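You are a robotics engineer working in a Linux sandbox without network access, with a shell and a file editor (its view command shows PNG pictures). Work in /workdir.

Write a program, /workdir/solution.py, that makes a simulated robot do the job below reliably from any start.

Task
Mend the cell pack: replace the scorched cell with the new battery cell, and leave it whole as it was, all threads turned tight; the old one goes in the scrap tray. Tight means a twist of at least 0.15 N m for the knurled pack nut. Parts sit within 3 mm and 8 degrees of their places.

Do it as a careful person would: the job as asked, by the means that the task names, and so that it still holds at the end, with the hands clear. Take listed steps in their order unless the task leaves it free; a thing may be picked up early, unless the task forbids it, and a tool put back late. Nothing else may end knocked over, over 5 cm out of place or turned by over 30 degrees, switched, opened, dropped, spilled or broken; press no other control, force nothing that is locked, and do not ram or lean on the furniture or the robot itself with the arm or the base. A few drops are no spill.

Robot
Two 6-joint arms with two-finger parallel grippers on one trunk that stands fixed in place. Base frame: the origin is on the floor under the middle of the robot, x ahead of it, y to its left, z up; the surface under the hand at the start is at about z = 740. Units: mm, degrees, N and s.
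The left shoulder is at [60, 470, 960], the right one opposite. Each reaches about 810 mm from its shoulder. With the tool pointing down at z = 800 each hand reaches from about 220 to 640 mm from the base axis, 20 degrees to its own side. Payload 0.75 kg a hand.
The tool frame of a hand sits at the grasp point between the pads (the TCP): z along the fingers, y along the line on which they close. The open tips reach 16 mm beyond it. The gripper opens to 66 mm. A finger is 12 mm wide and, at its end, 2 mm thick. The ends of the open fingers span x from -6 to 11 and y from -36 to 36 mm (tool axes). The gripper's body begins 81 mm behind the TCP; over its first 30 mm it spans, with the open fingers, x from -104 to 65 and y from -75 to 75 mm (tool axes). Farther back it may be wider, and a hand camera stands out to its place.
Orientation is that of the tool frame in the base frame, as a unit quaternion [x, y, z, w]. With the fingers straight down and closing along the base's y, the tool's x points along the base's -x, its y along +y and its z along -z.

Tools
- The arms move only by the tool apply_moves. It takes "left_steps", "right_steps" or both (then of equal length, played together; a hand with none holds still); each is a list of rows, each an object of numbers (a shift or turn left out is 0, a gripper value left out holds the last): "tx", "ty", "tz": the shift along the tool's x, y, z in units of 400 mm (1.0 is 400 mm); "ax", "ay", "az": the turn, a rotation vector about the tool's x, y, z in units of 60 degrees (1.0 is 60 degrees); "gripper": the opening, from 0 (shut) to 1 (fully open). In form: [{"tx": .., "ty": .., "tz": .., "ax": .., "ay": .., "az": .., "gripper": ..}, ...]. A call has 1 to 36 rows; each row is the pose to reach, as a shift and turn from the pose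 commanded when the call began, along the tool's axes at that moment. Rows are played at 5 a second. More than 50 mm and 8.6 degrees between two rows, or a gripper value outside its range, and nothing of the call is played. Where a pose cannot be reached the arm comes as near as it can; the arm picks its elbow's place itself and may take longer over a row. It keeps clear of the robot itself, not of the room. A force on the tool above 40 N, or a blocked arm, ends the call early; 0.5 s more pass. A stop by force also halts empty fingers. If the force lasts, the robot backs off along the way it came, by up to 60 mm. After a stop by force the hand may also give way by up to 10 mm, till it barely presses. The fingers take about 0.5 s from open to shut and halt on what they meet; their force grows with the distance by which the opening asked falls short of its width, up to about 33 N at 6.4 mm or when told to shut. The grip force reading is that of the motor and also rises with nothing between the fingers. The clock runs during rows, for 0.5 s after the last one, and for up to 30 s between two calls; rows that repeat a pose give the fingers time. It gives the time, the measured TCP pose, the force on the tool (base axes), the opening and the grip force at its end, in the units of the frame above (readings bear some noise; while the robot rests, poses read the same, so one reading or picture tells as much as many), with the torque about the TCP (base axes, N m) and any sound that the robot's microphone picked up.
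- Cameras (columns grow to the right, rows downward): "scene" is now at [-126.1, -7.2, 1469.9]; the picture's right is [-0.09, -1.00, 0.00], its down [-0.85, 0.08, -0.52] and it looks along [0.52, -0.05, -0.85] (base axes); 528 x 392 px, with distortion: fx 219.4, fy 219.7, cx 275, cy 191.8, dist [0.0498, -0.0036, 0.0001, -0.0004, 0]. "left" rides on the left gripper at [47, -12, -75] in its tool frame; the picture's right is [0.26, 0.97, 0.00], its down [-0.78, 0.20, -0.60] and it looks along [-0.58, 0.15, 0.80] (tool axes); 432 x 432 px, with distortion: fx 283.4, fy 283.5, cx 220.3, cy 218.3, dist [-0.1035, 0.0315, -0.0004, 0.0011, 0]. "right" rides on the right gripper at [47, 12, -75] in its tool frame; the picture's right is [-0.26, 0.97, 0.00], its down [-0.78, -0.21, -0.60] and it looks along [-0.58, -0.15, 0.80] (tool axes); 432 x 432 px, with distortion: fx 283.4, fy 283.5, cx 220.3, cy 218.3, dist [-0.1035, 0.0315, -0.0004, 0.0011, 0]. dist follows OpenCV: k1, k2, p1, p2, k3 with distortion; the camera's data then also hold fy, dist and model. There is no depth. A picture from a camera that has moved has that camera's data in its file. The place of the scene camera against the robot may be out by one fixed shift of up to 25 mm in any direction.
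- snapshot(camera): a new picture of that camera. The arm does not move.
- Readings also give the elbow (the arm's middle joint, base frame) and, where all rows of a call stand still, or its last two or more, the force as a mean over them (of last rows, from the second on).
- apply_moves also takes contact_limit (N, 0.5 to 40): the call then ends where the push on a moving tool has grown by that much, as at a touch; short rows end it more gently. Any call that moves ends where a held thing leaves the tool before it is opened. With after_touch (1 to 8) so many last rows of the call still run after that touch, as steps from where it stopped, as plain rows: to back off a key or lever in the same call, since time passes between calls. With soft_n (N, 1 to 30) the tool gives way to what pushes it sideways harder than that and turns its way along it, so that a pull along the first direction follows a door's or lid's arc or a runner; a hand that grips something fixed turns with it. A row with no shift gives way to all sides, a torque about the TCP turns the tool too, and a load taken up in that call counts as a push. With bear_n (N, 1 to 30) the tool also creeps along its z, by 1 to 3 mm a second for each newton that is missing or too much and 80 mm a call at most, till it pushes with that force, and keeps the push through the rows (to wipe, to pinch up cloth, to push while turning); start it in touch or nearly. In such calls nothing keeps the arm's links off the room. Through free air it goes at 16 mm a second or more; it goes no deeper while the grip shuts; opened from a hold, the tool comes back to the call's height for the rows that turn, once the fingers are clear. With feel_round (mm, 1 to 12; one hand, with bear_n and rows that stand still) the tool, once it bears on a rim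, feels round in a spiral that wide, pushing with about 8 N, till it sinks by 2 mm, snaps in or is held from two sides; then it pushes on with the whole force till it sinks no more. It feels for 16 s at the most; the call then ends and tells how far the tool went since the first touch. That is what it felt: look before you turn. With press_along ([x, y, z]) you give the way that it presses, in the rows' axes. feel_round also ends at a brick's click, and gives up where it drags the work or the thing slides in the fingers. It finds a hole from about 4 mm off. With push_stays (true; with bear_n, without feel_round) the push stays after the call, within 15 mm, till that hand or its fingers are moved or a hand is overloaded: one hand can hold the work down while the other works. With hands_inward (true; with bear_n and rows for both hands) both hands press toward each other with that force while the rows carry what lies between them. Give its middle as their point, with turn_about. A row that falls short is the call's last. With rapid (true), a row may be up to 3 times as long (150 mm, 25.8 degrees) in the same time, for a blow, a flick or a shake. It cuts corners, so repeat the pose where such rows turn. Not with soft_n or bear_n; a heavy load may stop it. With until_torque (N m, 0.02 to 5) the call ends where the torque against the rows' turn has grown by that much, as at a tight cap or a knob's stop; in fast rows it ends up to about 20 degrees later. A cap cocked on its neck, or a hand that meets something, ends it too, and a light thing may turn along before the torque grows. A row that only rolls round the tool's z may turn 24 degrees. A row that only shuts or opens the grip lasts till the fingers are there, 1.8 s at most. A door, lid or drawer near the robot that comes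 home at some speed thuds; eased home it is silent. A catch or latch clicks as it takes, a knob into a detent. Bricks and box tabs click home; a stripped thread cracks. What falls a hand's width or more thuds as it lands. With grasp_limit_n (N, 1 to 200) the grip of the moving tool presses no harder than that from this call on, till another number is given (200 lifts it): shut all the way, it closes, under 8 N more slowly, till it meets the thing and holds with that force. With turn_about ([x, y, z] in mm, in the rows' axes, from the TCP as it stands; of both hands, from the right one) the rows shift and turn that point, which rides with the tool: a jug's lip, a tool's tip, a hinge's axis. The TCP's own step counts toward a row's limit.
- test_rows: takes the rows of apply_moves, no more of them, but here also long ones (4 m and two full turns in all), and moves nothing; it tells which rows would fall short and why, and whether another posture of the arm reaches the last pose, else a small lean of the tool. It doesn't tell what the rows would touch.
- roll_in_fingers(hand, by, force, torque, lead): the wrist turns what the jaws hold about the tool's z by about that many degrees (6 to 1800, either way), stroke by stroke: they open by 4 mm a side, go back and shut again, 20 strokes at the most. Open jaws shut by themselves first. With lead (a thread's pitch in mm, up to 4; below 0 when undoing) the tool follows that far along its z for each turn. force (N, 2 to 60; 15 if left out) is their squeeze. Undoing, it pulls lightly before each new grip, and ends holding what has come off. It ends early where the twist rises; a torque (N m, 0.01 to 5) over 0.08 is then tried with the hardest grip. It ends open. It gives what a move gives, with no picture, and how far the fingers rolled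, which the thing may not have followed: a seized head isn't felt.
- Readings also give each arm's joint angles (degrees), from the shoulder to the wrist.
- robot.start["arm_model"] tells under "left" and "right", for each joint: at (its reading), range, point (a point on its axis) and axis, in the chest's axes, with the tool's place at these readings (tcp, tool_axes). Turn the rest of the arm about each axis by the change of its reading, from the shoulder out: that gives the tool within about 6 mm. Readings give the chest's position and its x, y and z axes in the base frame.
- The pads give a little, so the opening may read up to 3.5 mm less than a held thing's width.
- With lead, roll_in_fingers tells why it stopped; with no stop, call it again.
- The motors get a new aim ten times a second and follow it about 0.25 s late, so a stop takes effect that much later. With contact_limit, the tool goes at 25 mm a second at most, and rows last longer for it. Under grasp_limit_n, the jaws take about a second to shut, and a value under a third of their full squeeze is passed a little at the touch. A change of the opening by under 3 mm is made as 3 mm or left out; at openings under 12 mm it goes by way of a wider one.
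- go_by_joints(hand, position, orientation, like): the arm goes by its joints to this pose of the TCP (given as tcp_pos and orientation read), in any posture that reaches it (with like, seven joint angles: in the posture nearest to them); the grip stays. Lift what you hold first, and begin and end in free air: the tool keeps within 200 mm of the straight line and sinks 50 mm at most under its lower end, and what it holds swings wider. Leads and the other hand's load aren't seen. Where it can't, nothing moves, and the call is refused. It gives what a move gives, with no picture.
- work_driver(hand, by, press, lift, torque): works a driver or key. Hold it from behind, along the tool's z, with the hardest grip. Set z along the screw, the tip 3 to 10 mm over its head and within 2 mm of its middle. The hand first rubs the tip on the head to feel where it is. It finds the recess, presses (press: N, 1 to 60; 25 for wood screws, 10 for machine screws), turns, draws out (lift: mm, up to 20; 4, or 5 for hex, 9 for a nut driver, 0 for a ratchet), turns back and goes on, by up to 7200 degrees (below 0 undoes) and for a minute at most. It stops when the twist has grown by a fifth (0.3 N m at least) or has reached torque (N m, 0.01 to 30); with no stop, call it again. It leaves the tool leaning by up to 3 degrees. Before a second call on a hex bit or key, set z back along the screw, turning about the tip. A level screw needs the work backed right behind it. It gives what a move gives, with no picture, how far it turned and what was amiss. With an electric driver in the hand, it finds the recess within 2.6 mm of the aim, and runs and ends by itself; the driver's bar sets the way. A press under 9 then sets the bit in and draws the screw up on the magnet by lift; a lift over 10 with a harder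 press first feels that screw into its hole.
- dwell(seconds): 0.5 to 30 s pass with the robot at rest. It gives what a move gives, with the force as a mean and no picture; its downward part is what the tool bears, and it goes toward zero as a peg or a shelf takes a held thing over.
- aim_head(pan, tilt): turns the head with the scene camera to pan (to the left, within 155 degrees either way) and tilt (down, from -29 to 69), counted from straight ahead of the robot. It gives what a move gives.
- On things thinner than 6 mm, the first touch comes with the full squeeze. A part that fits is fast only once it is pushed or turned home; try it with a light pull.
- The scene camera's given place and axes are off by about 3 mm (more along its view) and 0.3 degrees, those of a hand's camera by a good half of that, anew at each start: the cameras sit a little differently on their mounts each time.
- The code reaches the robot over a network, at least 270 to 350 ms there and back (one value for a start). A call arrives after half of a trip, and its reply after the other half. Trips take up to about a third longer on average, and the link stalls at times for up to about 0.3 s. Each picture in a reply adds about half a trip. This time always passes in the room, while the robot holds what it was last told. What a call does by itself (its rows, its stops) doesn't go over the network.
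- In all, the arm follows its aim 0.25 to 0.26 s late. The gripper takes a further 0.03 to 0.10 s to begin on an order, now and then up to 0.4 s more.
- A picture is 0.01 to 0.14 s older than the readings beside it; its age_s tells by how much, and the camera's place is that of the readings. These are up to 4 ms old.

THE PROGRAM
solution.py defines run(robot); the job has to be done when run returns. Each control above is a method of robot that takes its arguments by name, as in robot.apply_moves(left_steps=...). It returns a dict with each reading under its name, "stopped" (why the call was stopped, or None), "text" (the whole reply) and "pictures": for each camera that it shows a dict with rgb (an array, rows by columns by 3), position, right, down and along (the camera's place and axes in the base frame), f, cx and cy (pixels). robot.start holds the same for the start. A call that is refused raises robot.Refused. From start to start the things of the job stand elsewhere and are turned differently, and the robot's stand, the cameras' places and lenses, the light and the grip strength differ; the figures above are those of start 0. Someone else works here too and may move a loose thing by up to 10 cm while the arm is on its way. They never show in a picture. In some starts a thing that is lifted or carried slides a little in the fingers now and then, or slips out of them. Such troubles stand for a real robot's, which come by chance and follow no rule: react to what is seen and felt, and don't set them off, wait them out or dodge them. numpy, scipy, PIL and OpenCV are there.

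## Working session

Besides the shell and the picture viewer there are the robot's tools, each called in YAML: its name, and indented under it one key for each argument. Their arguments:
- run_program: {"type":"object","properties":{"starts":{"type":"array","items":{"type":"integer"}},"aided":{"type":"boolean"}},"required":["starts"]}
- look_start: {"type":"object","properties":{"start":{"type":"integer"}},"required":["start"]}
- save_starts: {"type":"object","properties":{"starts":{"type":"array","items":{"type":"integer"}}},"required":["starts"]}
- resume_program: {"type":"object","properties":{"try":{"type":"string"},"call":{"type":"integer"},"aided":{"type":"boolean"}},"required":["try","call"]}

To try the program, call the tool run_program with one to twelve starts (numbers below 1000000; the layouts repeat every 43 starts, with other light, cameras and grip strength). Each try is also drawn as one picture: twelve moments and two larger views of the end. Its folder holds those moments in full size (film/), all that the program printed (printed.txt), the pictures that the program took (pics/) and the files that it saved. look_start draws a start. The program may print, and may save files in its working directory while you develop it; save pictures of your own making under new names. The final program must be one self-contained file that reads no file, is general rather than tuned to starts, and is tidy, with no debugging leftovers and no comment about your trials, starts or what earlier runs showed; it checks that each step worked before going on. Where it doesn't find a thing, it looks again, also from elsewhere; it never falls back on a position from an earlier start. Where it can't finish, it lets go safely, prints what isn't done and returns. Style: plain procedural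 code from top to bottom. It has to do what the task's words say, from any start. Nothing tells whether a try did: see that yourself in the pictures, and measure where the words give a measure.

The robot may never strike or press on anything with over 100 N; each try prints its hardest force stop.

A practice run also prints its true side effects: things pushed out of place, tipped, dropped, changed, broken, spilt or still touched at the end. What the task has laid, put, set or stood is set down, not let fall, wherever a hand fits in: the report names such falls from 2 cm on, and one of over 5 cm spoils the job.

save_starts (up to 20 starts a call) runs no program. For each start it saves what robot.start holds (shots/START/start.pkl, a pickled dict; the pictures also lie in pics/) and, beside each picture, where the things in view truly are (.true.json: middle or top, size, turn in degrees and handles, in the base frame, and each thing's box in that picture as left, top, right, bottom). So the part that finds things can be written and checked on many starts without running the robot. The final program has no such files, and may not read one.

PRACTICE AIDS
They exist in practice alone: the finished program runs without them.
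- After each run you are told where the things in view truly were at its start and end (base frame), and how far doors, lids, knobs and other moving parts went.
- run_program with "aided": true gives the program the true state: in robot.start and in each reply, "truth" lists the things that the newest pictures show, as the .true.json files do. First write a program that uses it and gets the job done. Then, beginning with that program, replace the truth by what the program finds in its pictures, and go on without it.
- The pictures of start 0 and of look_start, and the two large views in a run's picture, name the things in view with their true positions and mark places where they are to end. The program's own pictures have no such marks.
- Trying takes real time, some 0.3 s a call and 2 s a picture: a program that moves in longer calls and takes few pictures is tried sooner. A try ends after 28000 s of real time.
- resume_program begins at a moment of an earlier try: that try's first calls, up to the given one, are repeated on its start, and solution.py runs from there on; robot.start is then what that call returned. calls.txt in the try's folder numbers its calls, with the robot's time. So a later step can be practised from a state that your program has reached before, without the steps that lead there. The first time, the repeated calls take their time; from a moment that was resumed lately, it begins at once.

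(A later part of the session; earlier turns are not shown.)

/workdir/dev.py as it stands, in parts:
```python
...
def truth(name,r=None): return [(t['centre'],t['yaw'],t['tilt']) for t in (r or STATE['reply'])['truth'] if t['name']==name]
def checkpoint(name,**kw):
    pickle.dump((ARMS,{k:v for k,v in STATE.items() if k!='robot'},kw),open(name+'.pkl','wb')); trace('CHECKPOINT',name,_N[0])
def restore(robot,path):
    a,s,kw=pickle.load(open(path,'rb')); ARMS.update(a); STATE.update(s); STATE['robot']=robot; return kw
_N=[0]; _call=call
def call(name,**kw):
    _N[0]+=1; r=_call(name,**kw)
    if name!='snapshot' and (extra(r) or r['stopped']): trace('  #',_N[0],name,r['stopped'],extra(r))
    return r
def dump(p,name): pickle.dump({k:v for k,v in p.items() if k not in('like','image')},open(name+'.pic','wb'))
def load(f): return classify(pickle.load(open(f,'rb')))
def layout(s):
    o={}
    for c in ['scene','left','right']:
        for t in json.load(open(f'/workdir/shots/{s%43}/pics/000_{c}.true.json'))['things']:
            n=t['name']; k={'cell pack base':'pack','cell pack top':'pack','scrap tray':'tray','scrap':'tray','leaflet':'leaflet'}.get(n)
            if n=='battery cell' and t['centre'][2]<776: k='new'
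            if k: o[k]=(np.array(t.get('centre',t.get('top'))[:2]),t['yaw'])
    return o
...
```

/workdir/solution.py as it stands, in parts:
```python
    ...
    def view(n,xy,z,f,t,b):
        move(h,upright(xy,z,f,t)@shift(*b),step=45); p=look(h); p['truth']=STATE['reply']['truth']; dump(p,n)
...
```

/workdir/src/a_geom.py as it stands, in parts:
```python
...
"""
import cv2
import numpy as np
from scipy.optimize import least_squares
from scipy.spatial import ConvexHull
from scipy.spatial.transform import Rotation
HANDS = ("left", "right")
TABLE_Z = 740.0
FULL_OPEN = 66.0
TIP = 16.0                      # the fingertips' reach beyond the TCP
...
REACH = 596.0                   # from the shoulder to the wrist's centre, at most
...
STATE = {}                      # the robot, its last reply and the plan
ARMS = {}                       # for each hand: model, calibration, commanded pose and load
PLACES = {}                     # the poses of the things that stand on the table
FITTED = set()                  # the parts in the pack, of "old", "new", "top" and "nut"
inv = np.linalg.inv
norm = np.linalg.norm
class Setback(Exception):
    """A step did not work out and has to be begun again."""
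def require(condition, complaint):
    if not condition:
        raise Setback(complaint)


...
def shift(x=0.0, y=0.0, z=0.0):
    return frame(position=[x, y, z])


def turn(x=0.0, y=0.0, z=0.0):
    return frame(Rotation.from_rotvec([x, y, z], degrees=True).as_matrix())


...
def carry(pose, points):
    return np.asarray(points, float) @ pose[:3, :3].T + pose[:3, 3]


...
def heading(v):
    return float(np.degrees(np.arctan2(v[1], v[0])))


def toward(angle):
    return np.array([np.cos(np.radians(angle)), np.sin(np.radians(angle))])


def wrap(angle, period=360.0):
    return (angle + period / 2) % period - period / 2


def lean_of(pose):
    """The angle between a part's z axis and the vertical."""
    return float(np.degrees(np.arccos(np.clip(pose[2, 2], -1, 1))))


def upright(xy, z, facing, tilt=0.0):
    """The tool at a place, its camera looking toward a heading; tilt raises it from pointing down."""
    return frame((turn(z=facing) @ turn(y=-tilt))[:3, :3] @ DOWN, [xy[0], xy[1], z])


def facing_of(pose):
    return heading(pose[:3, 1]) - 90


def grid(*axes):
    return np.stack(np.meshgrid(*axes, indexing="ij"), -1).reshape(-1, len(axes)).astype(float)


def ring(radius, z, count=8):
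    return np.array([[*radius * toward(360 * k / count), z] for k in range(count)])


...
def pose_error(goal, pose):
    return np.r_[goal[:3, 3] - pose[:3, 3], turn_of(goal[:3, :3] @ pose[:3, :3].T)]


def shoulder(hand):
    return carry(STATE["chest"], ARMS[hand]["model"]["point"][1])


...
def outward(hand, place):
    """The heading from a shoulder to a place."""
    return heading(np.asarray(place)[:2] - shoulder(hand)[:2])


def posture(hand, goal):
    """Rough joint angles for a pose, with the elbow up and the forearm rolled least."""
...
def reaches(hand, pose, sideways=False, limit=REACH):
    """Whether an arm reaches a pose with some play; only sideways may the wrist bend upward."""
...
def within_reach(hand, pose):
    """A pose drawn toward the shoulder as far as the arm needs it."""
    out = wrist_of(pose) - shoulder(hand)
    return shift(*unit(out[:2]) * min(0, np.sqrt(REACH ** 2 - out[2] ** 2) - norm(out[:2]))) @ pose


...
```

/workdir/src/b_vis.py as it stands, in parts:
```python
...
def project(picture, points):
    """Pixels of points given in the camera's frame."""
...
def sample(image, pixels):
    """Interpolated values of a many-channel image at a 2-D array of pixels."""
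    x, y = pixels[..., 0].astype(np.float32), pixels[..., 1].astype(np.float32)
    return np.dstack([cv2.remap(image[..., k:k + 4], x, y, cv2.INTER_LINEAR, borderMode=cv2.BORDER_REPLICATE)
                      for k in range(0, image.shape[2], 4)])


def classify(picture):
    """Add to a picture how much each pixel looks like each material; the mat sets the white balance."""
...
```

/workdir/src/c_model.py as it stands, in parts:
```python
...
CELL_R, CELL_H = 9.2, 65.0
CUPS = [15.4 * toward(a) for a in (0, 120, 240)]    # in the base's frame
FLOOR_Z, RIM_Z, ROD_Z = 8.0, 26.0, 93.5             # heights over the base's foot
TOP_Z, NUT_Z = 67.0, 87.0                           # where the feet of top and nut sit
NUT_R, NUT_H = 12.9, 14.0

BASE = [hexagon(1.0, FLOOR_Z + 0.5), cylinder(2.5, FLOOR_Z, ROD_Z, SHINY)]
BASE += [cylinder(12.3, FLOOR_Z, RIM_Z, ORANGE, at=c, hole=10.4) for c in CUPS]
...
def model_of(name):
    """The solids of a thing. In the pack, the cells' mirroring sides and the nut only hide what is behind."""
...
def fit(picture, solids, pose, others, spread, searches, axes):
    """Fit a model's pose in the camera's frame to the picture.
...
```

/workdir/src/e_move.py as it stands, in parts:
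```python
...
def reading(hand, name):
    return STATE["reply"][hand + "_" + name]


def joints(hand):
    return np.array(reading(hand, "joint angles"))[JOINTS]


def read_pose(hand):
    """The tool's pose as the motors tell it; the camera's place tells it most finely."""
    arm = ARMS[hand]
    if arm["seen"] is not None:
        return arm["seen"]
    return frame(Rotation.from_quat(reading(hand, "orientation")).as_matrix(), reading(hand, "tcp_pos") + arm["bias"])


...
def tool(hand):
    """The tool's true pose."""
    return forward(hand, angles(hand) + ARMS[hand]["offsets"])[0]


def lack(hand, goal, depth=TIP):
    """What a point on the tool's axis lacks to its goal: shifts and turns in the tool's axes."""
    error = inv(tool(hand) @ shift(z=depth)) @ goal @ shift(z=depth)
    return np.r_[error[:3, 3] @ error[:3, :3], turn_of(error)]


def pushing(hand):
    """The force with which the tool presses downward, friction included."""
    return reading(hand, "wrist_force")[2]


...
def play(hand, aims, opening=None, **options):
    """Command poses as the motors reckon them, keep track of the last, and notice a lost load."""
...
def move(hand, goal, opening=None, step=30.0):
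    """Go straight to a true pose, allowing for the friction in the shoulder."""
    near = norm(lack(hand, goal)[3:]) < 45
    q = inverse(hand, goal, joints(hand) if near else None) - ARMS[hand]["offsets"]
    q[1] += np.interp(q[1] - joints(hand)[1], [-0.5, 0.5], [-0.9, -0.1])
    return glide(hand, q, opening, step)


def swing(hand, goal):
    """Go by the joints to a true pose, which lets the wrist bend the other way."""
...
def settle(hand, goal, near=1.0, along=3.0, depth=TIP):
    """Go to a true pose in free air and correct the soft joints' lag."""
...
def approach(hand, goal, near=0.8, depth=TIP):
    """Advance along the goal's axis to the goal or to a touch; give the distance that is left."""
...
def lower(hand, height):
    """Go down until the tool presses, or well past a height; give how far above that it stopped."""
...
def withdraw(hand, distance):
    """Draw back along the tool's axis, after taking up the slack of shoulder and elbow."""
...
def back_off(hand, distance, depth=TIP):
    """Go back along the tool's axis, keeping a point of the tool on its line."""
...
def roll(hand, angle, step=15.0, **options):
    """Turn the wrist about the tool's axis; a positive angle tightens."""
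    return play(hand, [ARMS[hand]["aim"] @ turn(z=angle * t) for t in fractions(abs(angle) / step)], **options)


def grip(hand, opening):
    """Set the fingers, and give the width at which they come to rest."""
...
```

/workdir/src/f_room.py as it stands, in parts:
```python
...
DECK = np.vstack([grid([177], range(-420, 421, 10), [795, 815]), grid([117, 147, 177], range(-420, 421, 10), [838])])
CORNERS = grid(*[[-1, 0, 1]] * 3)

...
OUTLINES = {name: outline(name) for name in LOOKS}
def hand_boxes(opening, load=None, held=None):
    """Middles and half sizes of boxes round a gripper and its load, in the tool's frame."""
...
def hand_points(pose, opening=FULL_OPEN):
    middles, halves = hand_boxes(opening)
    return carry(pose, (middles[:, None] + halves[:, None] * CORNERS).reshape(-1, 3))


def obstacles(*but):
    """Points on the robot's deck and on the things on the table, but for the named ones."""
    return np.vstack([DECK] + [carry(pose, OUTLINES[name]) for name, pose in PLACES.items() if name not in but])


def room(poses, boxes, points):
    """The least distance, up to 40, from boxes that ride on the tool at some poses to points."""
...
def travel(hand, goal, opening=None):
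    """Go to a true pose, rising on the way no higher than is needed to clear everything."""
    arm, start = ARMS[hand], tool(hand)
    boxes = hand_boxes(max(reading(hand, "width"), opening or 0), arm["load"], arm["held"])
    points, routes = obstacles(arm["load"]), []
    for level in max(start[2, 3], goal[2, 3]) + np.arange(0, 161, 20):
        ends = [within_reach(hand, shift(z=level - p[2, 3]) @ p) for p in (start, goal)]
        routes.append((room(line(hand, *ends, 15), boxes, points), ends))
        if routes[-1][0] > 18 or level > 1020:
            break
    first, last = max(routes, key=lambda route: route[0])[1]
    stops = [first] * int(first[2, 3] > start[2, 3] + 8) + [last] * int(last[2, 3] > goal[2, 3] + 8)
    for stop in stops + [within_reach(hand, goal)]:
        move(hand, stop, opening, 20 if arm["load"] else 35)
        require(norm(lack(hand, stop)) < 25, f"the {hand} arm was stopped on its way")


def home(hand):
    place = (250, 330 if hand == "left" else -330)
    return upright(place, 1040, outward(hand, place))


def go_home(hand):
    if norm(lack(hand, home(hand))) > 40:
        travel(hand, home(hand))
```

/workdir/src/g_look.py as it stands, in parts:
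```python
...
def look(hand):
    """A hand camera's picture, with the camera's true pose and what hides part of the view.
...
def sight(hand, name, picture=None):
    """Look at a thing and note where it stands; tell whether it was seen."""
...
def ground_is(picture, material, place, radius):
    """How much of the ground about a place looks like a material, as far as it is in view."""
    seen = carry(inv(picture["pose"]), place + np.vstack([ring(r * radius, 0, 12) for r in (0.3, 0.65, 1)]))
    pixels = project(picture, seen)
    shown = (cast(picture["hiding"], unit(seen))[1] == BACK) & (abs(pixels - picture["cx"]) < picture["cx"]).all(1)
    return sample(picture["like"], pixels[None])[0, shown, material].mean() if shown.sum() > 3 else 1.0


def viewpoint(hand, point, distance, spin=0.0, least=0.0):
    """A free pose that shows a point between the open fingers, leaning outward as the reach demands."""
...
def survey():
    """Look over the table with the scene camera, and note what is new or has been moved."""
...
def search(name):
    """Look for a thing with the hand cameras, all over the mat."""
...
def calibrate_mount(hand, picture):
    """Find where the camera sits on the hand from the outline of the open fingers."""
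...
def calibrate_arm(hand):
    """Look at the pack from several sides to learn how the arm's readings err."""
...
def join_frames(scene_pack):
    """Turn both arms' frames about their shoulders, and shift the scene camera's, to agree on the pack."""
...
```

```bash
cd /workdir && grep side runs/015_start1/o.txt; python3 - <<'E'
s=open('src/c_model.py').read()
s=s.replace('''BASE = [hexagon''','''TITLES = {"pack": "the pack", "top": "the pack's top", "nut": "the nut", "old": "the scorched cell",
          "new": "the new cell", "tray": "the scrap tray"}
# Where the pads take a thing: over its foot and aside of the tool's axis; the opening before, and its width.
GRIPS = {"pack": dict(height=TOP_Z + 11, aside=2.5, opening=FULL_OPEN, width=55.5),
         "top": dict(height=11, aside=2.5, opening=FULL_OPEN, width=55.5),
         "nut": dict(height=10.5, aside=0.5, opening=38, width=2 * NUT_R),
         "old": dict(height=55, aside=2.5, opening=33, width=2 * CELL_R),
         "new": dict(height=55, aside=2.5, opening=33, width=2 * CELL_R)}

BASE = [hexagon''',1)
open('src/c_model.py','w').write(s)
s=open('src/f_room.py').read()
s=s.replace("CORNERS = grid(*[[-1, 0, 1]] * 3)","LATTICE = grid(*[np.linspace(-1, 1, 4)] * 3)").replace("CORNERS","LATTICE")
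s=s.replace('''    """Points on the robot's deck and on the things on the table, but for the named ones."""
    return np.vstack([DECK] + [carry(pose, OUTLINES[name]) for name, pose in PLACES.items() if name not in but])''','''    """Points on the robot's deck, on the holding hand and on the things on the table, but for the named ones."""
    holder = [hand_points(tool(STATE["holder"]))] if STATE["holder"] else []
    return np.vstack([DECK, *holder] + [carry(p, OUTLINES[name]) for name, p in PLACES.items() if name not in but])''')
s=s.replace('''    for level in max(''','''    enough = min(18, room([start, goal], boxes, points) - 2)
    for level in max(''').replace("routes[-1][0] > 18","routes[-1][0] > enough")
open('src/f_room.py','w').write(s)
E
cat > src/h_handle.py <<'E'
# ---------------------------------------------------------------- picking and placing

def other_than(hand):
    return HANDS[hand == "left"]


def make_way(hand):
    """Send the other hand home unless it holds the pack."""
    if not STATE["holder"]:
        go_home(other_than(hand))


def grasp_on(name, pose, facing, tilt=0.0):
    point = carry(pose, [0, 0, GRIPS[name]["height"]])
    return upright(point[:2], point[2] + abs(tilt) / 20, facing, tilt) @ shift(-GRIPS[name]["aside"], 0, -TIP / 2)


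def roomiest(hand, poses, boxes, points):
    """Of the poses that the hand can get to, the one with the most room and the least turn of the wrist."""
    best, most = None, -np.inf
    for pose in poses:
        if reaches(hand, pose):
            free = room([pose, pose @ shift(z=-25)], boxes, points)
            worth = min(free, 30) - abs(wrap(facing_of(pose) - outward(hand, pose[:3, 3]))) / 40
            worth -= abs(wrap(facing_of(pose) - facing_of(ARMS[hand]["aim"]))) / 30
            if free > 6 and worth > most:
                best, most = pose, worth
    return best


def placing(hand, name, held, places):
    """The tool's pose to stand a held thing at the first of some places that allows it."""
    boxes, points = hand_boxes(GRIPS[name]["opening"], name, held), obstacles(name)
    for place in places:
        turns = [0] if name == "pack" else range(0, 360, 20)
        pose = roomiest(hand, [place @ turn(z=a) @ inv(held) for a in turns], boxes, points)
        if pose is not None:
            return pose
    return None


def free_places(hands, near):
    """Bare places on the mat that some hands reach from above, the nearest first."""
    places = grid(range(240, 600, 20), range(-420, 421, 20), [TABLE_Z])
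    for hand in hands:
        places = places[abs(norm(places[:, :2] - shoulder(hand)[:2], axis=1) - 430) < 135]
    taken = obstacles(*[arm["load"] for arm in ARMS.values()])
    gaps = np.minimum(cKDTree(taken[:, :2]).query(places[:, :2])[0],
                      cKDTree(STATE["reserved"][:, :2]).query(places[:, :2])[0] - 20)
    order = np.argsort(norm(places[:, :2] - near[:2], axis=1) + 8 * np.maximum(70 - gaps, 0))
    bare = (p for p in places[order[gaps[order] > 40]] if ground_is(STATE["scene"], MAT, p, 45) > 0.8)
    return [shift(*p) for p in islice(bare, 25)]


def plan_grasp(name, hands, suits, tilts):
    """A hand and a grasp on a loose thing that suit what is to follow, as upright as can be."""
    pose = PLACES[name]
    facings = heading(pose[:3, 0]) + np.arange(30, 390, 60 if name in ("pack", "top") else 15)
    boxes, points = hand_boxes(GRIPS[name]["opening"]), obstacles(name)
    for tilt in tilts:
        for hand in hands:
            grasps = [grasp_on(name, pose, facing, tilt) for facing in facings]
            for _ in range(6 if name in ("pack", "top") else 1):
                grasp = roomiest(hand, grasps, boxes, points)
                if grasp is not None and suits(hand, inv(grasp) @ pose):
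                    return hand, grasp
                grasps = [g for g in grasps if g is not grasp]
    return None, None


def must_see(hand, name):
    """Note where a thing stands, looking again from higher up if it is not in view."""
    if sight(hand, name):
        return
    move(hand, within_reach(hand, shift(z=90) @ tool(hand)))
    if not sight(hand, name):
        PLACES.pop(name, None)
        raise Setback(f"{TITLES[name]} is not where it was")


def take(hand, name, pose, grasp, lift):
    """Close the fingers on a thing that has just been seen, and lift it."""
    arm = ARMS[hand]
    settle(hand, grasp @ shift(z=-26), 1.5)
    require(approach(hand, grasp) < 4, f"the fingers met something beside {TITLES[name]}")
    width = grip(hand, 0)
    require(abs(width + 1.5 - GRIPS[name]["width"]) < 3, f"the fingers missed {TITLES[name]}")
    held = inv(tool(hand)) @ pose
    pinched = carry(held, [0, 0, GRIPS[name]["height"]])
    arm["load"], arm["held"] = name, shift(y=-pinched[1]) @ held
    trace("TAKE", hand, name, width, pinched)
    require(back_off(hand, lift, max(TIP, held[2, 3])), f"{TITLES[name]} doesn't lift")
    FITTED.discard(name)
    PLACES.pop(name, None)


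def fetch(name, hands, suits, tilts=(0, 15, 30, 45)):
    """Pick up a loose thing, following it if it has been moved; give the hand that has it."""
    for _ in range(4):
        if name not in PLACES:
            search(name)
        hand, grasp = plan_grasp(name, hands, suits, tilts)
        require(hand, f"no hand can get at {TITLES[name]}")
        planned = PLACES[name]
        make_way(hand)
        travel(hand, grasp @ shift(z=-50), GRIPS[name]["opening"])
        must_see(hand, name)
        if norm(pose_error(PLACES[name], planned)) < 10:
            take(hand, name, PLACES[name], PLACES[name] @ inv(planned) @ grasp, 6)
            return hand
    raise Setback(f"{TITLES[name]} doesn't stay in place")


def let_go(hand):
    grip(hand, GRIPS[ARMS[hand]["load"]]["opening"])
    back_off(hand, 24)
    move(hand, within_reach(hand, tool(hand) @ shift(z=-22)))


def set_down(hand, places, ground=MAT):
    """Stand the load at one of some places, and open the fingers once the ground bears it."""
    arm = ARMS[hand]
    name = arm["load"]
    goal = placing(hand, name, arm["held"], places)
    require(goal is not None, f"there is no place for {TITLES[name]}")
    place = goal @ arm["held"]
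    travel(hand, shift(z=22 if ground == MAT else 55) @ goal)
    picture = look(hand)
    if name != "pack" and ground_is(picture, ground, place[:3, 3], GRIPS[name]["width"] / 2 + 12) < 0.6:
        STATE["reserved"] = np.vstack([STATE["reserved"], place[:3, 3]])
        raise Setback(f"the place for {TITLES[name]} has changed")
    goal = place @ inv(arm["held"])
    settle(hand, shift(z=14) @ goal, 3, 4)
    require(lower(hand, goal[2, 3]) < 8, f"{TITLES[name]} met something on its way down")
    trace("DOWN", hand, name, pose_error(tool(hand) @ arm["held"], place))
    PLACES[name] = place
    let_go(hand)


def park(hand):
    """Stand the load on the mat nearby, and see that it stays."""
    name = ARMS[hand]["load"]
    set_down(hand, free_places([hand], tool(hand)[:3, 3]))
    must_see(hand, name)


def bring(name, places, ground=MAT):
    """Move a loose thing to one of some places; give the hand that did it."""
    hands = sorted(HANDS, key=lambda hand: norm(places[0][:3, 3] - shoulder(hand)))
    hand = fetch(name, hands, lambda hand, held: placing(hand, name, held, places) is not None)
    set_down(hand, places, ground)
    return hand


def stage(name, hand):
    """Move a loose thing to where a hand can take it from above."""
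    places = free_places(HANDS, PLACES[name][:3, 3])[:8] + free_places([hand], PLACES[name][:3, 3])
    require(places, "the mat has no free place")
    must_see(bring(name, sorted(places, key=lambda p: norm(p[:3, 3] - PLACES[name][:3, 3]))), name)


E
cat > src/i_task.py <<'E'
# ---------------------------------------------------------------- holding the pack

def above_pack(pack, limit=REACH - 8):
    """The hands that can work on the pack from straight above, the nearer first."""
    xy = pack[:2, 3]
    return sorted((hand for hand in HANDS if reaches(hand, upright(xy, TABLE_Z + 130, outward(hand, xy)), limit=limit)),
                  key=lambda hand: norm(xy - shoulder(hand)[:2]))


def side_grasp(pack, way, back=0.0, up=0.0, tilt=78.0):
    """The holding hand, pointing along a heading, on two flats of the top or on its way there."""
    middle = carry(pack, [0, 0, GRIPS["pack"]["height"]])
    return upright(middle[:2] - (5 + back) * toward(way), middle[2] + up, way, tilt) @ shift(-3, 0, -TIP)


def stroke_range(hand, pack, way):
    """The widest run of facings through which a hand can turn the nut while the other holds the pack."""
    boxes, points = hand_boxes(GRIPS["nut"]["opening"]), obstacles("pack", "nut", "old", "new")
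    best, run = [0], []
    for facing in outward(hand, pack[:3, 3]) + np.arange(-160, 161, 10):
        free = abs(wrap(facing - way)) < 125 and room([grasp_on("nut", pack @ shift(z=NUT_Z), facing)], boxes, points) > 15
        run = run + [facing] if free else []
        best = max(best, run, key=len)
    half = min((best[-1] - best[0]) / 2, 80)
    return np.mean(best) - half, np.mean(best) + half


def plan_hold(pack, limit):
    """The best way for one hand to hold the pack from the side while the other turns the nut."""
    plans, boxes = [], hand_boxes(FULL_OPEN)
    for worker in above_pack(pack, limit):
        holder = other_than(worker)
        for way in heading(pack[:3, 0]) + np.arange(30, 390, 60):
            poses = [side_grasp(pack, way), side_grasp(pack, way, 25, 14), side_grasp(pack, way, 50, 70)]
            if not all(reaches(holder, pose, True) for pose in poses):
                continue
            wrists = np.array([posture(holder, pose)[3:5] for pose in poses])
            free = room(poses, boxes, obstacles("pack", "nut", "old", "new"))
            if abs(wrists[:, 1]).max() > 100 or free < 0:
                continue
            first, last = stroke_range(worker, pack, way)
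            in_way = [name for name in ("new", "old", "nut") if name in PLACES
                      and room(poses, boxes, carry(PLACES[name], OUTLINES[name])) < 18]
            cost = (2 * max(0, 15 - free) + 8 * len(in_way) + (160 - last + first) / 5
                    + max(0, norm(pack[:2, 3] - shoulder(worker)[:2]) - 520) / 12)
            if last - first >= 60:
                plans.append(dict(cost=cost, worker=worker, holder=holder, way=way, stroke=(first, last),
                                  in_way=in_way, pack=pack, free=free, wrists=wrists))
    return min(plans, key=lambda plan: plan["cost"], default=None)


def arrange_pack():
    """Where the hands can't both get at the whole pack, shift it a little."""
    pack, options = PLACES["pack"], []
    for radius, angle in ((0, 0), (0, 12), (18, 0), (18, 12), (32, 0), (32, 18), (70, 0), (110, 30)):
        for offset in np.unique(ring(radius, 0), axis=0):
            for spin in {angle, -angle}:
                place = shift(*offset) @ pack @ turn(z=spin)
                gap = norm(obstacles("pack")[:, :2] - place[:2, 3], axis=1).min()
                plan = plan_hold(place, REACH - 8 - 4 * (radius > 0)) if gap > 50 or radius == 0 else None
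                if plan:
                    options.append((plan["cost"] + 6 * (radius + angle > 0) + radius / 6 + angle / 6, place, radius + angle))
        if options and min(option[0] for option in options) < 18 + radius:
            break
    require(options, "the hands can't both get at the pack")
    _, place, change = min(options, key=lambda option: option[0])
    trace("ARRANGE", pose_error(place, pack))
    if change:
        STATE.setdefault("pack's place", pack)
        must_see(bring("pack", [place]), "pack")


def prepare_hold():
    """Plan the hold, and clear loose things out of the holding hand's way."""
    plan = plan_hold(PLACES["pack"], REACH - 8) or plan_hold(PLACES["pack"], REACH + 2)
    require(plan, "the hands can't both get at the pack")
    trace("PLAN", {k: v for k, v in plan.items() if k not in ("pack", "wrists")}, plan["wrists"].ravel())
    STATE["reserved"] = hand_points(side_grasp(PLACES["pack"], plan["way"]))
    for name in plan["in_way"]:
        stage(name, plan["worker"])
    return plan


def hold_pack(plan):
    """Take the top by two flats from the side, and press the pack lightly onto the mat."""
    hand, planned = plan["holder"], plan["pack"]
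    for each in HANDS:
        go_home(each)
    grip(hand, FULL_OPEN)
    swing(hand, side_grasp(planned, plan["way"], 50, 70))
    STATE["holder"] = hand
    move(hand, side_grasp(planned, plan["way"], 50, 30, 62))
    require(sight(hand, "pack") and norm(pose_error(PLACES["pack"], planned)) < 15, "the pack is not where it was")
    trace("SIDE", pose_error(PLACES["pack"], planned), joints(hand))
    settle(hand, side_grasp(PLACES["pack"], plan["way"], 25, 14), 2, 4)
    settle(hand, side_grasp(PLACES["pack"], plan["way"]), 1, 2)
    require(abs(grip(hand, 0) + 1.5 - GRIPS["pack"]["width"]) < 3, "the holding hand missed the pack's top")
    for _ in range(8):
        play(hand, [shift(z=-3) @ ARMS[hand]["aim"]])
        trace("press", lack(hand, side_grasp(PLACES["pack"], plan["way"])), reading(hand, "wrist_force"))
        if pushing(hand) > TOUCH - 1:
            break


def release_pack():
    hand = STATE["holder"]
    if hand:
        go_home(other_than(hand))
        grip(hand, FULL_OPEN)
        back_off(hand, 20)
        move(hand, shift(*-25 * toward(facing_of(tool(hand))), TABLE_Z + 155 - tool(hand)[2, 3]) @ tool(hand))
        swing(hand, home(hand))
        STATE["holder"] = None


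# ---------------------------------------------------------------- the nut

PITCH = 0.8
TIGHT = 0.15


def regrip_nut(hand, facing, rise):
    """Open, roll the wrist back, and take the nut again on the rod's axis."""
    grip(hand, GRIPS["nut"]["opening"])
    roll(hand, wrap(facing_of(tool(hand)) - facing), 23)
    picture = look(hand)
    seen, share, _ = fit(picture, model_of("pack"), inv(picture["pose"]) @ PLACES["pack"], picture["hiding"],
                         (5, 5, 3, 1, 1, 3), (10, 6, 4, 3, 3), shift(z=NUT_Z))
    require(share > 0.45, "the pack has shifted in the holding hand")
    PLACES["pack"] = picture["pose"] @ seen
    trace("regrip", share, PLACES["pack"][:3, 3], lean_of(PLACES["pack"]), heading(PLACES["pack"][:3, 0]))
    settle(hand, grasp_on("nut", PLACES["pack"] @ shift(z=NUT_Z + rise - 1), facing), 0.8, 1.5)
    require(abs(grip(hand, 0) + 1.2 - GRIPS["nut"]["width"]) < 2.5, "the fingers missed the nut")


def nut_lifts(hand):
    """Pull lightly on the nut; tell whether it came away, and ease off again if it didn't."""
    aim = ARMS[hand]["aim"]

    def height():
        return tool(hand)[2, 3] - tool(STATE["holder"])[2, 3]

    start = height()
    withdraw(hand, 7)
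    for _ in range(10):
        trace("pull", height() - start, reading(hand, "wrist_force"), tool(STATE["holder"])[2, 3])
        if height() - start > 5:
            return True
        if pushing(hand) < -TOUCH - 1:
            break
        play(hand, [shift(z=-3.5) @ ARMS[hand]["aim"]])
    play(hand, [aim, aim])
    return False


def twist(hand):
    """The torque with which the hand tightens, friction included."""
    return reading(hand, "moment")[2]


def take_off_nut():
    if "nut" not in FITTED:
        return
    arrange_pack()
    plan = prepare_hold()
    hand, (first, last) = plan["worker"], plan["stroke"]
    hold_pack(plan)
    travel(hand, grasp_on("nut", PLACES["pack"] @ shift(z=NUT_Z + 45), first), GRIPS["nut"]["opening"])
    must_see(hand, "pack")
    settle(hand, grasp_on("nut", PLACES["pack"] @ shift(z=NUT_Z + 24), first), 1.5)
    approach(hand, grasp_on("nut", PLACES["pack"] @ shift(z=NUT_Z + 1), first), 1.5)
    for turns in np.arange(0, 12, (last - first) / 360):
        rise = min(PITCH * turns, 4.5)
        regrip_nut(hand, first, rise)
        roll(hand, first - last)
        trace("UNDO", turns, twist(hand), pushing(hand), reading(hand, "width"))
        held = inv(tool(hand)) @ PLACES["pack"] @ shift(z=ROD_Z - 1.5)
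        if nut_lifts(hand):
            ARMS[hand].update(load="nut", held=shift(y=-held[1, 3]) @ held)
            FITTED.discard("nut")
            STATE["turns"] = max(turns, STATE["turns"])
            back_off(hand, 8)
            move(hand, within_reach(hand, shift(z=20) @ tool(hand)))
            look(hand)
            park(hand)
            release_pack()
            return
    raise Setback("the nut doesn't come off")


def tighten(hand, facing, span):
    """Turn the seated nut on in short goes until the pads slip; give the twist that it took."""
    most = 0.0
    for _ in range(3):
        regrip_nut(hand, facing, -1)
        twists = []
        for _ in range(6):
            aim = ARMS[hand]["aim"] @ turn(z=7)
            play(hand, [aim] * 4)
            twists.append(twist(hand))
        trace("TIGHTEN", np.array(twists), twist(STATE["holder"]))
        grip(hand, GRIPS["nut"]["opening"])
        play(hand, [ARMS[hand]["aim"] @ turn(z=7)] * 4)
        trace("friction", twist(hand))
        most = max(most, max(twists) - max(twist(hand), 0))
    return most


def put_on_nut():
    plan = prepare_hold()
    hand, (first, last) = plan["worker"], plan["stroke"]
    if "nut" not in FITTED:
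        have_ready("nut", [hand])
    hold_pack(plan)
    if "nut" in FITTED:
        travel(hand, grasp_on("nut", PLACES["pack"] @ shift(z=NUT_Z + 45), last), GRIPS["nut"]["opening"])
        must_see(hand, "pack")
        settle(hand, grasp_on("nut", PLACES["pack"] @ shift(z=NUT_Z + 24), last), 1.5)
        approach(hand, grasp_on("nut", PLACES["pack"] @ shift(z=NUT_Z + 1), last), 1.5)
    else:
        fetch("nut", [hand], lambda *_: True, [0])
        start_nut(hand, last, last - first)
    for turns in np.arange(0, 12, (last - first) / 360):
        regrip_nut(hand, last, max(4 - PITCH * turns, 0))
        reply = roll(hand, last - first, 12, until_torque=0.17)
        trace("SCREW", turns, twist(hand), twist(STATE["holder"]), pushing(hand), reading(hand, "width"), reply["stopped"])
        if reply["stopped"] or twist(hand) > 0.16:
            break
    taken = tighten(hand, last, last - first)
    print(f"the nut took a twist of {taken:.2f} N m")
    require(taken >= TIGHT, "the nut is not tight")
    back_off(hand, 20)
    move(hand, within_reach(hand, shift(z=30) @ tool(hand)))
    release_pack()


def start_nut(hand, facing, span):
    """Set the nut on the rod's tip and turn it until the thread holds it."""
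    for miss in MISSES:
        seat = aim_at_pack(hand, shift(z=ROD_Z), facing, shift(0, 0, -38))
        goal = seat @ shift(*miss)
        settle(hand, shift(z=16) @ goal, 1.5, depth=ARMS[hand]["held"][2, 3])
        approach(hand, shift(z=3) @ goal, 0.6, ARMS[hand]["held"][2, 3])
        left = lower(hand, goal[2, 3])
        roll(hand, span, 12, until_torque=0.17)
        trace("START", left, lack(hand, goal), pushing(hand), twist(hand))
        if not nut_lifts(hand):
            FITTED.add("nut")
            return
    raise Setback("the nut doesn't catch the thread")


# ---------------------------------------------------------------- the top and the cells

MISSES = [(0, 0), (0, 0), (1.8, 0), (-1.8, 0), (0, 1.8), (0, -1.8), (3.5, 0), (-3.5, 0)]   # aims, try by try


def seated(pack, seat, held, facing=None):
    """The tool's pose with a held part in its seat; a round part may be turned to suit a facing."""
    pose = pack @ seat @ inv(held)
    return pose if facing is None else pack @ seat @ turn(z=facing - facing_of(pose)) @ inv(held)


def aim_at_pack(hand, seat, facing, standoff):
    """Look at the pack and the load from a standoff; give the tool's pose with the load in its seat."""
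    for _ in range(3):
        planned = PLACES["pack"]
        travel(hand, seated(planned, seat, ARMS[hand]["held"], facing) @ standoff)
        must_see(hand, "pack")
        goal = seated(PLACES["pack"], seat, ARMS[hand]["held"], facing)
        require(reaches(hand, goal), "the pack is out of the hand's reach")
        require(lean_of(goal) > 170, f"{TITLES[ARMS[hand]['load']]} has pivoted in the fingers")
        if norm(pose_error(PLACES["pack"], planned)) < 8:
            return goal
    raise Setback("the pack doesn't stay in place")


def insert(hand, seat, facing, entry):
    """Lower the load into its seat, whose mouth is entry above it; where it sticks, lift it and aim again."""
    arm = ARMS[hand]
    name = arm["load"]
    for miss in MISSES:
        goal = aim_at_pack(hand, seat, facing, shift(z=-entry - 18)) @ shift(*miss)
        depth = arm["held"][2, 3]
        settle(hand, shift(z=entry + 15) @ goal, 1.5, 4, depth)
        approach(hand, shift(z=entry + 2.5) @ goal, 0.8, depth)
        left = lower(hand, goal[2, 3])
        trace("INSERT", name, miss, left, lack(hand, goal, depth))
        if left < 3.5:
            FITTED.add(name)
            let_go(hand)
            return
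        back_off(hand, entry + 4 - left, depth)
    raise Setback(f"{TITLES[name]} doesn't go into its place")


def have_ready(name, hands):
    """See to it that one of some hands can take a loose thing from straight above."""
    if name not in PLACES:
        search(name)
    if not plan_grasp(name, hands, lambda *_: True, [0])[0]:
        stage(name, hands[0])


def cell_facing(hand):
    """The facing from which the fingers fit beside the scorched cell's place, with its cup in view."""
    radial = outward(hand, PLACES["pack"][:3, 3])
    return radial + np.clip(wrap(heading(PLACES["pack"][:3, 0]) + 180 - radial), -160, 160)


def working_hands():
    hands = above_pack(PLACES["pack"]) or above_pack(PLACES["pack"], REACH + 4)
    require(hands, "no hand reaches the pack from above")
    return hands


def plus_ends(picture):
    """For each cup of the open pack, whether it shows the white ring of a sound cell's plus end."""
    points = np.array([ring(5.5, FLOOR_Z + CELL_H - 1.5, 12) + [*cup, 0] for cup in CUPS])
    pixels = project(picture, carry(inv(picture["pose"]) @ PLACES["pack"], points))
    shares = sample(picture["like"], pixels)[..., WHITE].mean(1)
    trace("plus", shares)
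    return list(shares > 0.3)


def take_off_top():
    if "top" not in FITTED:
        return
    hand = working_hands()[0]
    facings = heading(PLACES["pack"][:3, 0]) + np.arange(30, 390, 60)
    planned = PLACES["pack"]
    grasp = roomiest(hand, [grasp_on("pack", planned, f) for f in facings], hand_boxes(FULL_OPEN), obstacles("pack"))
    require(grasp is not None, "no hand can get at the pack's top")
    make_way(hand)
    travel(hand, grasp @ shift(z=-55), FULL_OPEN)
    must_see(hand, "pack")
    require(norm(pose_error(PLACES["pack"], planned)) < 15, "the pack is not where it was")
    STATE["top's heading"] = heading(PLACES["pack"][:3, 0])
    take(hand, "top", PLACES["pack"] @ shift(z=TOP_Z), PLACES["pack"] @ inv(planned) @ grasp, ROD_Z - TOP_Z)
    move(hand, within_reach(hand, shift(z=20) @ tool(hand)))
    park(hand)


def tray_places():
    """Places on the tray's floor, out of the holding hand's way and the middle first."""
    points = sorted(grid(range(-40, 41, 20), [-24, 0, 24], [4]), key=norm)
    places = [PLACES["tray"] @ shift(*point) for point in points]
    return [p for p in places if norm(STATE["reserved"] - carry(p, [0, 0, CELL_H]), axis=1).min() > 50]


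def take_out_old():
    if "old" not in FITTED:
        return
    hand = min(working_hands(), key=lambda hand: norm(PLACES["tray"][:3, 3] - shoulder(hand)))
    make_way(hand)
    travel(hand, viewpoint(hand, carry(PLACES["pack"], [0, 0, TOP_Z]), 70), FULL_OPEN)
    picture = look(hand)
    require(sight(hand, "pack", picture), "the pack is not where it was")
    require(plus_ends(picture) == [False, True, True], "the scorched cell can't be told from the others")
    planned, seat = PLACES["pack"], shift(*CUPS[0], FLOOR_Z)
    travel(hand, grasp_on("old", planned @ seat, cell_facing(hand)) @ shift(z=-58), GRIPS["old"]["opening"])
    must_see(hand, "pack")
    require(norm(pose_error(PLACES["pack"], planned)) < 15, "the pack is not where it was")
    cell = PLACES["pack"] @ seat
    take(hand, "old", cell, grasp_on("old", cell, cell_facing(hand)), RIM_Z - FLOOR_Z + 10)
    move(hand, within_reach(hand, tool(hand) @ shift(45, 0, -15)), step=15)
    if placing(hand, "old", ARMS[hand]["held"], tray_places()) is None:
        park(hand)
    else:
        set_down(hand, tray_places(), RED)
        check_scrapped(hand)


def check_scrapped(hand):
    picture = look(hand)
    STATE["scrapped"] = True
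    del PLACES["old"]


def put_in_new():
    if "new" in FITTED:
        return
    hands, seat = working_hands(), shift(*CUPS[0], FLOOR_Z)
    have_ready("new", hands)
    hand = fetch("new", hands, lambda *_: True, [0])
    aim_at_pack(hand, seat, cell_facing(hand), shift(45, 0, -45))
    insert(hand, seat, cell_facing(hand), RIM_Z - FLOOR_Z)
    grip(hand, FULL_OPEN)
    picture = look(hand)
    require(sight(hand, "pack", picture) and all(plus_ends(picture)), "the pack doesn't show three plus ends")


def put_on_top():
    if "top" in FITTED:
        return
    hands = working_hands()
    seat = shift(z=TOP_Z) @ turn(z=120 * round((STATE["top's heading"] - heading(PLACES["pack"][:3, 0])) / 120))
    boxes, points = hand_boxes(FULL_OPEN), obstacles("pack", "top")
    have_ready("top", hands)
    hand = fetch("top", hands, lambda hand, held: roomiest(
        hand, [seated(PLACES["pack"], seat, held)], boxes, points) is not None, [0])
    aim_at_pack(hand, seat, None, shift(-35, 0, -52))
    insert(hand, seat, None, ROD_Z - TOP_Z)
    must_see(hand, "pack")


def scrap_old():
    if not STATE["scrapped"]:
        STATE["reserved"] = DECK
        check_scrapped(bring("old", tray_places(), RED))


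# ---------------------------------------------------------------- the job

def get_bearings():
    for hand in HANDS:
        go_home(hand)
    survey()
    require("pack" in PLACES and "tray" in PLACES, "the pack or the tray is not to be seen")
    scene_pack = PLACES["pack"]
    for hand in HANDS:
        calibrate_arm(hand)
    join_frames(scene_pack)
    survey()


def clear_hands():
    """Set down what is held, let go of the pack, and bring both hands home."""
    for hand in HANDS:
        if hand != STATE["holder"] and norm(lack(hand, home(hand))) > 40:
            if ARMS[hand]["load"] in FITTED or not ARMS[hand]["load"]:
                grip(hand, max(reading(hand, "width") + 12, 33))
            back_off(hand, 25)
            if ARMS[hand]["load"]:
                park(hand)
            go_home(hand)
    release_pack()


def begin(robot):
    start = robot.start
    for store in (STATE, PLACES, FITTED):
        store.clear()
    FITTED.update(("old", "top", "nut"))
    STATE.update({"robot": robot, "reply": start, "chest": shift(*start["chest position"]), "holder": None,
                  "scene shift": np.zeros(2), "reserved": DECK, "scrapped": False, "turns": 0})
    for hand in HANDS:
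        ARMS[hand] = dict(model=start["arm_model"][hand], offsets=np.zeros(6), mount=MOUNTS[hand],
                          bias=np.zeros(3), seen=None, load=None, held=None)
        ARMS[hand]["aim"] = read_pose(hand)
        calibrate_mount(hand, classify(start["pictures"][hand]))


STEPS = [(get_bearings, "find the things"), (take_off_nut, "take the nut off"), (take_off_top, "take the top off"),
         (take_out_old, "take the scorched cell out"), (put_in_new, "put the new cell in"),
         (put_on_top, "put the top back"), (put_on_nut, "screw the nut tight"),
         (scrap_old, "put the scorched cell in the scrap tray"), (clear_hands, "bring the hands clear")]


def persist(step, tries=6):
    """Do a step; after a setback, empty the hands, look over the table and begin it again."""
    for attempt in range(tries):
        try:
            if attempt:
                clear_hands()
                survey()
            step()
            return True
        except (Setback, STATE["robot"].Refused) as trouble:
            print(trouble)
            trace("SETBACK", trouble)
    return False


def run(robot):
    begin(robot)
    for done, (step, _) in enumerate(STEPS):
        trace_step(done)
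        if not persist(step):
            persist(clear_hands, 2)
            print("not done:", "; ".join(words for _, words in STEPS[done:]))
            return
    print("the pack is mended")
E
sed -i 's/^import cv2$/from itertools import islice\n\nimport cv2/; s/from scipy.spatial import ConvexHull/from scipy.spatial import ConvexHull, cKDTree/' src/a_geom.py
python3 - <<'E'
s=open('dev.py').read()
i=s.index("def checkpoint"); j=s.index("_N=[0]")
s=s[:i]+'''def checkpoint(name,**kw):
    pickle.dump((ARMS,{k:v for k,v in STATE.items() if k!='robot'},kw,PLACES,FITTED,_N[0]),open(name+'.pkl','wb')); trace('CHECKPOINT',name,_N[0])
def restore(robot,path):
    a,s,kw,pl,fi,n=pickle.load(open(path,'rb')); ARMS.update(a); STATE.update(s); STATE['robot']=robot; PLACES.update(pl); FITTED.update(fi); _N[0]=n; return kw
def trace_if(c,*a):
    if c: trace(*a)
def trace_picture(p):
    p['meta']=dict(places=dict(PLACES),fitted=set(FITTED),arms={h:dict(a) for h,a in ARMS.items()},truth=STATE['reply'].get('truth')); dump(p,'p%04d'%_N[0]); trace('pic',_N[0])
def trace_step(k):
    checkpoint('s%d'%k); trace('STEP',k,STEPS[k][1],{n:tuple(int(v) for v in [*p[:3,3],heading(p[:3,0])]) for n,p in PLACES.items()})
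def resume(robot,run,k,last=99):
    restore(robot,f'/workdir/runs/{run}/s{k}.pkl')
    for j in range(k,min(last+1,len(STEPS))):
        trace_step(j)
        if not persist(STEPS[j][0],3): return
'''+s[j:]
open('dev.py','w').write(s)
E
cat > y.py <<'E'
exec(open('dev.py').read())
class R: pass
T=[]
def trace(*a): T.append(a)
def bring(n,pl,g=None): PLACES[n]=pl[0]
def must_see(*a): pass
for s in range(40):
    r=R(); r.start=pickle.load(open(f'shots/{s}/start.pkl','rb')); begin(r); L=layout(s)
    for k,(c,y) in L.items():
        if k=='leaflet': c=c-100*toward(y+90)
        PLACES[k]=shift(*c,740)@turn(z=y-90*(k=='pack'))
    t=time.time(); P0=PLACES['pack']
    try: arrange_pack()
    except Setback as e: print(s,e); continue
    p=plan_hold(PLACES['pack'],REACH-8)
    print(s,pose_error(PLACES['pack'],P0)[[0,1,5]].round(),p['worker'],int(norm(PLACES['pack'][:2,3]-shoulder(p['worker'])[:2])),'cost',int(p['cost']),'way',int(wrap(p['way'])),'free',int(p['free']),int(np.ptp(p['stroke'])),p['in_way'],p['wrists'].ravel().astype(int),'stage' if not plan_grasp('new',working_hands(),lambda *_:True,[0])[0] else '',round(time.time()-t,1))
E
python3 y.py | sed 's/  */ /g'
```

```text
75.8 side 0.69 196 [ 37.4  29.7 122.  -68.7 -46.8  30. ] [ 1.28 -0.31 -0.7  -0.85 -0.16  0.01]
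0 [0. 0. 0.] left 394 cost 9 way 115 free 40 110 [] [-78 -60 -79 -62 -83 -64] 0.0
1 [0. 0. 0.] right 536 cost 15 way -92 free 40 130 ['new'] [-56 -61 -59 -63 -65 -61] 0.0
2 [0. 0. 0.] left 487 cost 14 way 94 free 40 130 ['new'] [-62 -53 -63 -55 -68 -55] stage 0.0
3 [-18. 0. -12.] left 482 cost 23 way 86 free 5 140 [] [-40 -55 -41 -57 -46 -54] 0.2
4 [ 0. -18. 0.] right 571 cost 8 way -95 free 33 140 [] [-75 -59 -76 -61 -80 -62] 0.0
5 [ 23. -23. 18.] left 362 cost 14 way 66 free 7 160 [] [ 9 -24 8 -28 9 -27] 0.1
6 [0. 0. 0.] right 561 cost 7 way -79 free 40 140 [] [-36 -63 -39 -64 -44 -60] 0.0
7 [0. 0. 0.] left 522 cost 4 way 85 free 36 140 [] [-47 -55 -49 -57 -54 -55] 0.0
8 [13. 13. 0.] left 484 cost 9 way 103 free 13 130 [] [-81 -57 -81 -59 -84 -61] stage 0.1
9 [ 0. 0. -12.] left 405 cost 25 way 89 free 5 130 [] [-35 -49 -36 -51 -41 -49] 0.1
10 [0. 0. 0.] right 539 cost 1 way -61 free 40 160 [] [-14 -34 -13 -37 -15 -35] 0.0
11 [0. 0. 0.] right 509 cost 20 way -117 free 40 100 ['new'] [-82 -71 -85 -73 89 75] 0.2
12 [-18. 0. -12.] left 343 cost 6 way 101 free 39 130 [] [-70 -42 -68 -45 -71 -46] stage 0.1
13 [0. 0. 0.] right 549 cost 16 way -100 free 40 130 ['new'] [-78 -61 -79 -63 -83 -65] stage 0.0
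14 [0. 0. 0.] left 545 cost 12 way 121 free 40 110 [] [88 76 85 78 81 81] 0.0
15 [0. 0. 0.] right 515 cost 0 way -72 free 40 160 [] [-34 -37 -34 -40 -37 -38] 0.0
16 [0. 0. 0.] left 539 cost 5 way 92 free 40 140 [] [-70 -53 -71 -55 -75 -56] 0.0
17 [0. 0. 0.] left 495 cost 14 way 96 free 40 130 ['new'] [-68 -54 -69 -56 -74 -56] stage 0.0
18 [0. 0. 0.] left 438 cost 37 way 98 free 0 120 [] [-56 -55 -58 -56 -63 -56] stage 0.2
19 [ 0. 0. 12.] left 532 cost 9 way 53 free 21 160 ['new'] [ 8 -45 8 -48 10 -44] 0.0
20 [0. 0. 0.] left 488 cost 12 way 117 free 40 100 [] [-85 -70 -87 -72 88 74] 0.0
21 [0. 0. 0.] right 469 cost 8 way -108 free 40 120 [] [-76 -62 -78 -64 -82 -65] 0.0
22 [ 0. -18. 0.] left 565 cost 5 way 83 free 16 150 [] [-57 -51 -58 -53 -63 -52] 0.1
23 [ 0. -32. 0.] right 572 cost 6 way -85 free 40 150 [] [-60 -53 -62 -55 -66 -54] 0.0
24 [0. 0. 0.] right 512 cost 8 way -107 free 40 120 [] [-80 -64 -82 -66 -86 -68] stage 0.0
25 [0. 0. 0.] left 538 cost 1 way 64 free 40 160 [] [-16 -44 -16 -46 -18 -43] 0.0
26 [0. 0. 0.] left 497 cost 2 way 73 free 33 150 [] [-20 -52 -21 -54 -24 -50] 0.0
27 [0. 0. 0.] right 561 cost 3 way -62 free 40 160 [] [-15 -46 -15 -49 -17 -45] stage 0.0
28 [-23. 23. 0.] left 561 cost 11 way 44 free 40 160 ['new'] [ 22 -38 22 -41 24 -39] stage 0.0
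29 [0. 0. 0.] left 439 cost 16 way 139 free 15 120 ['new'] [80 82 78 84 77 88] 0.0
30 [0. 0. 0.] left 500 cost 8 way 55 free 34 160 ['new'] [ 9 -38 9 -41 10 -38] 0.0
31 [0. 0. 0.] left 462 cost 9 way 108 free 40 110 [] [-68 -63 -71 -64 -76 -65] 0.0
32 [0. 0. 0.] right 543 cost 7 way -90 free 40 130 [] [-56 -59 -59 -61 -64 -60] 0.0
33 [0. 0. 0.] left 537 cost 9 way 100 free 30 120 [] [-72 -63 -74 -64 -79 -65] 0.0
34 [ 0. 0. -12.] left 558 cost 4 way 70 free 14 160 [] [-26 -54 -27 -56 -30 -52] stage 0.0
35 [0. 0. 0.] left 462 cost 0 way 68 free 16 160 [] [ -8 -45 -8 -48 -9 -44] 0.0
36 [0. 0. 0.] left 546 cost 10 way 69 free 40 160 ['new'] [-30 -41 -31 -43 -34 -41] 0.0
37 [0. 0. 0.] left 538 cost 1 way 42 free 16 160 [] [ 30 -42 30 -44 34 -42] 0.0
38 [0. 0. 0.] left 543 cost 1 way 66 free 15 160 [] [-18 -49 -19 -51 -21 -47] 0.0
39 [ 0. 0. -12.] left 474 cost 3 way 84 free 15 140 [] [-37 -52 -39 -54 -43 -51] 0.0
```

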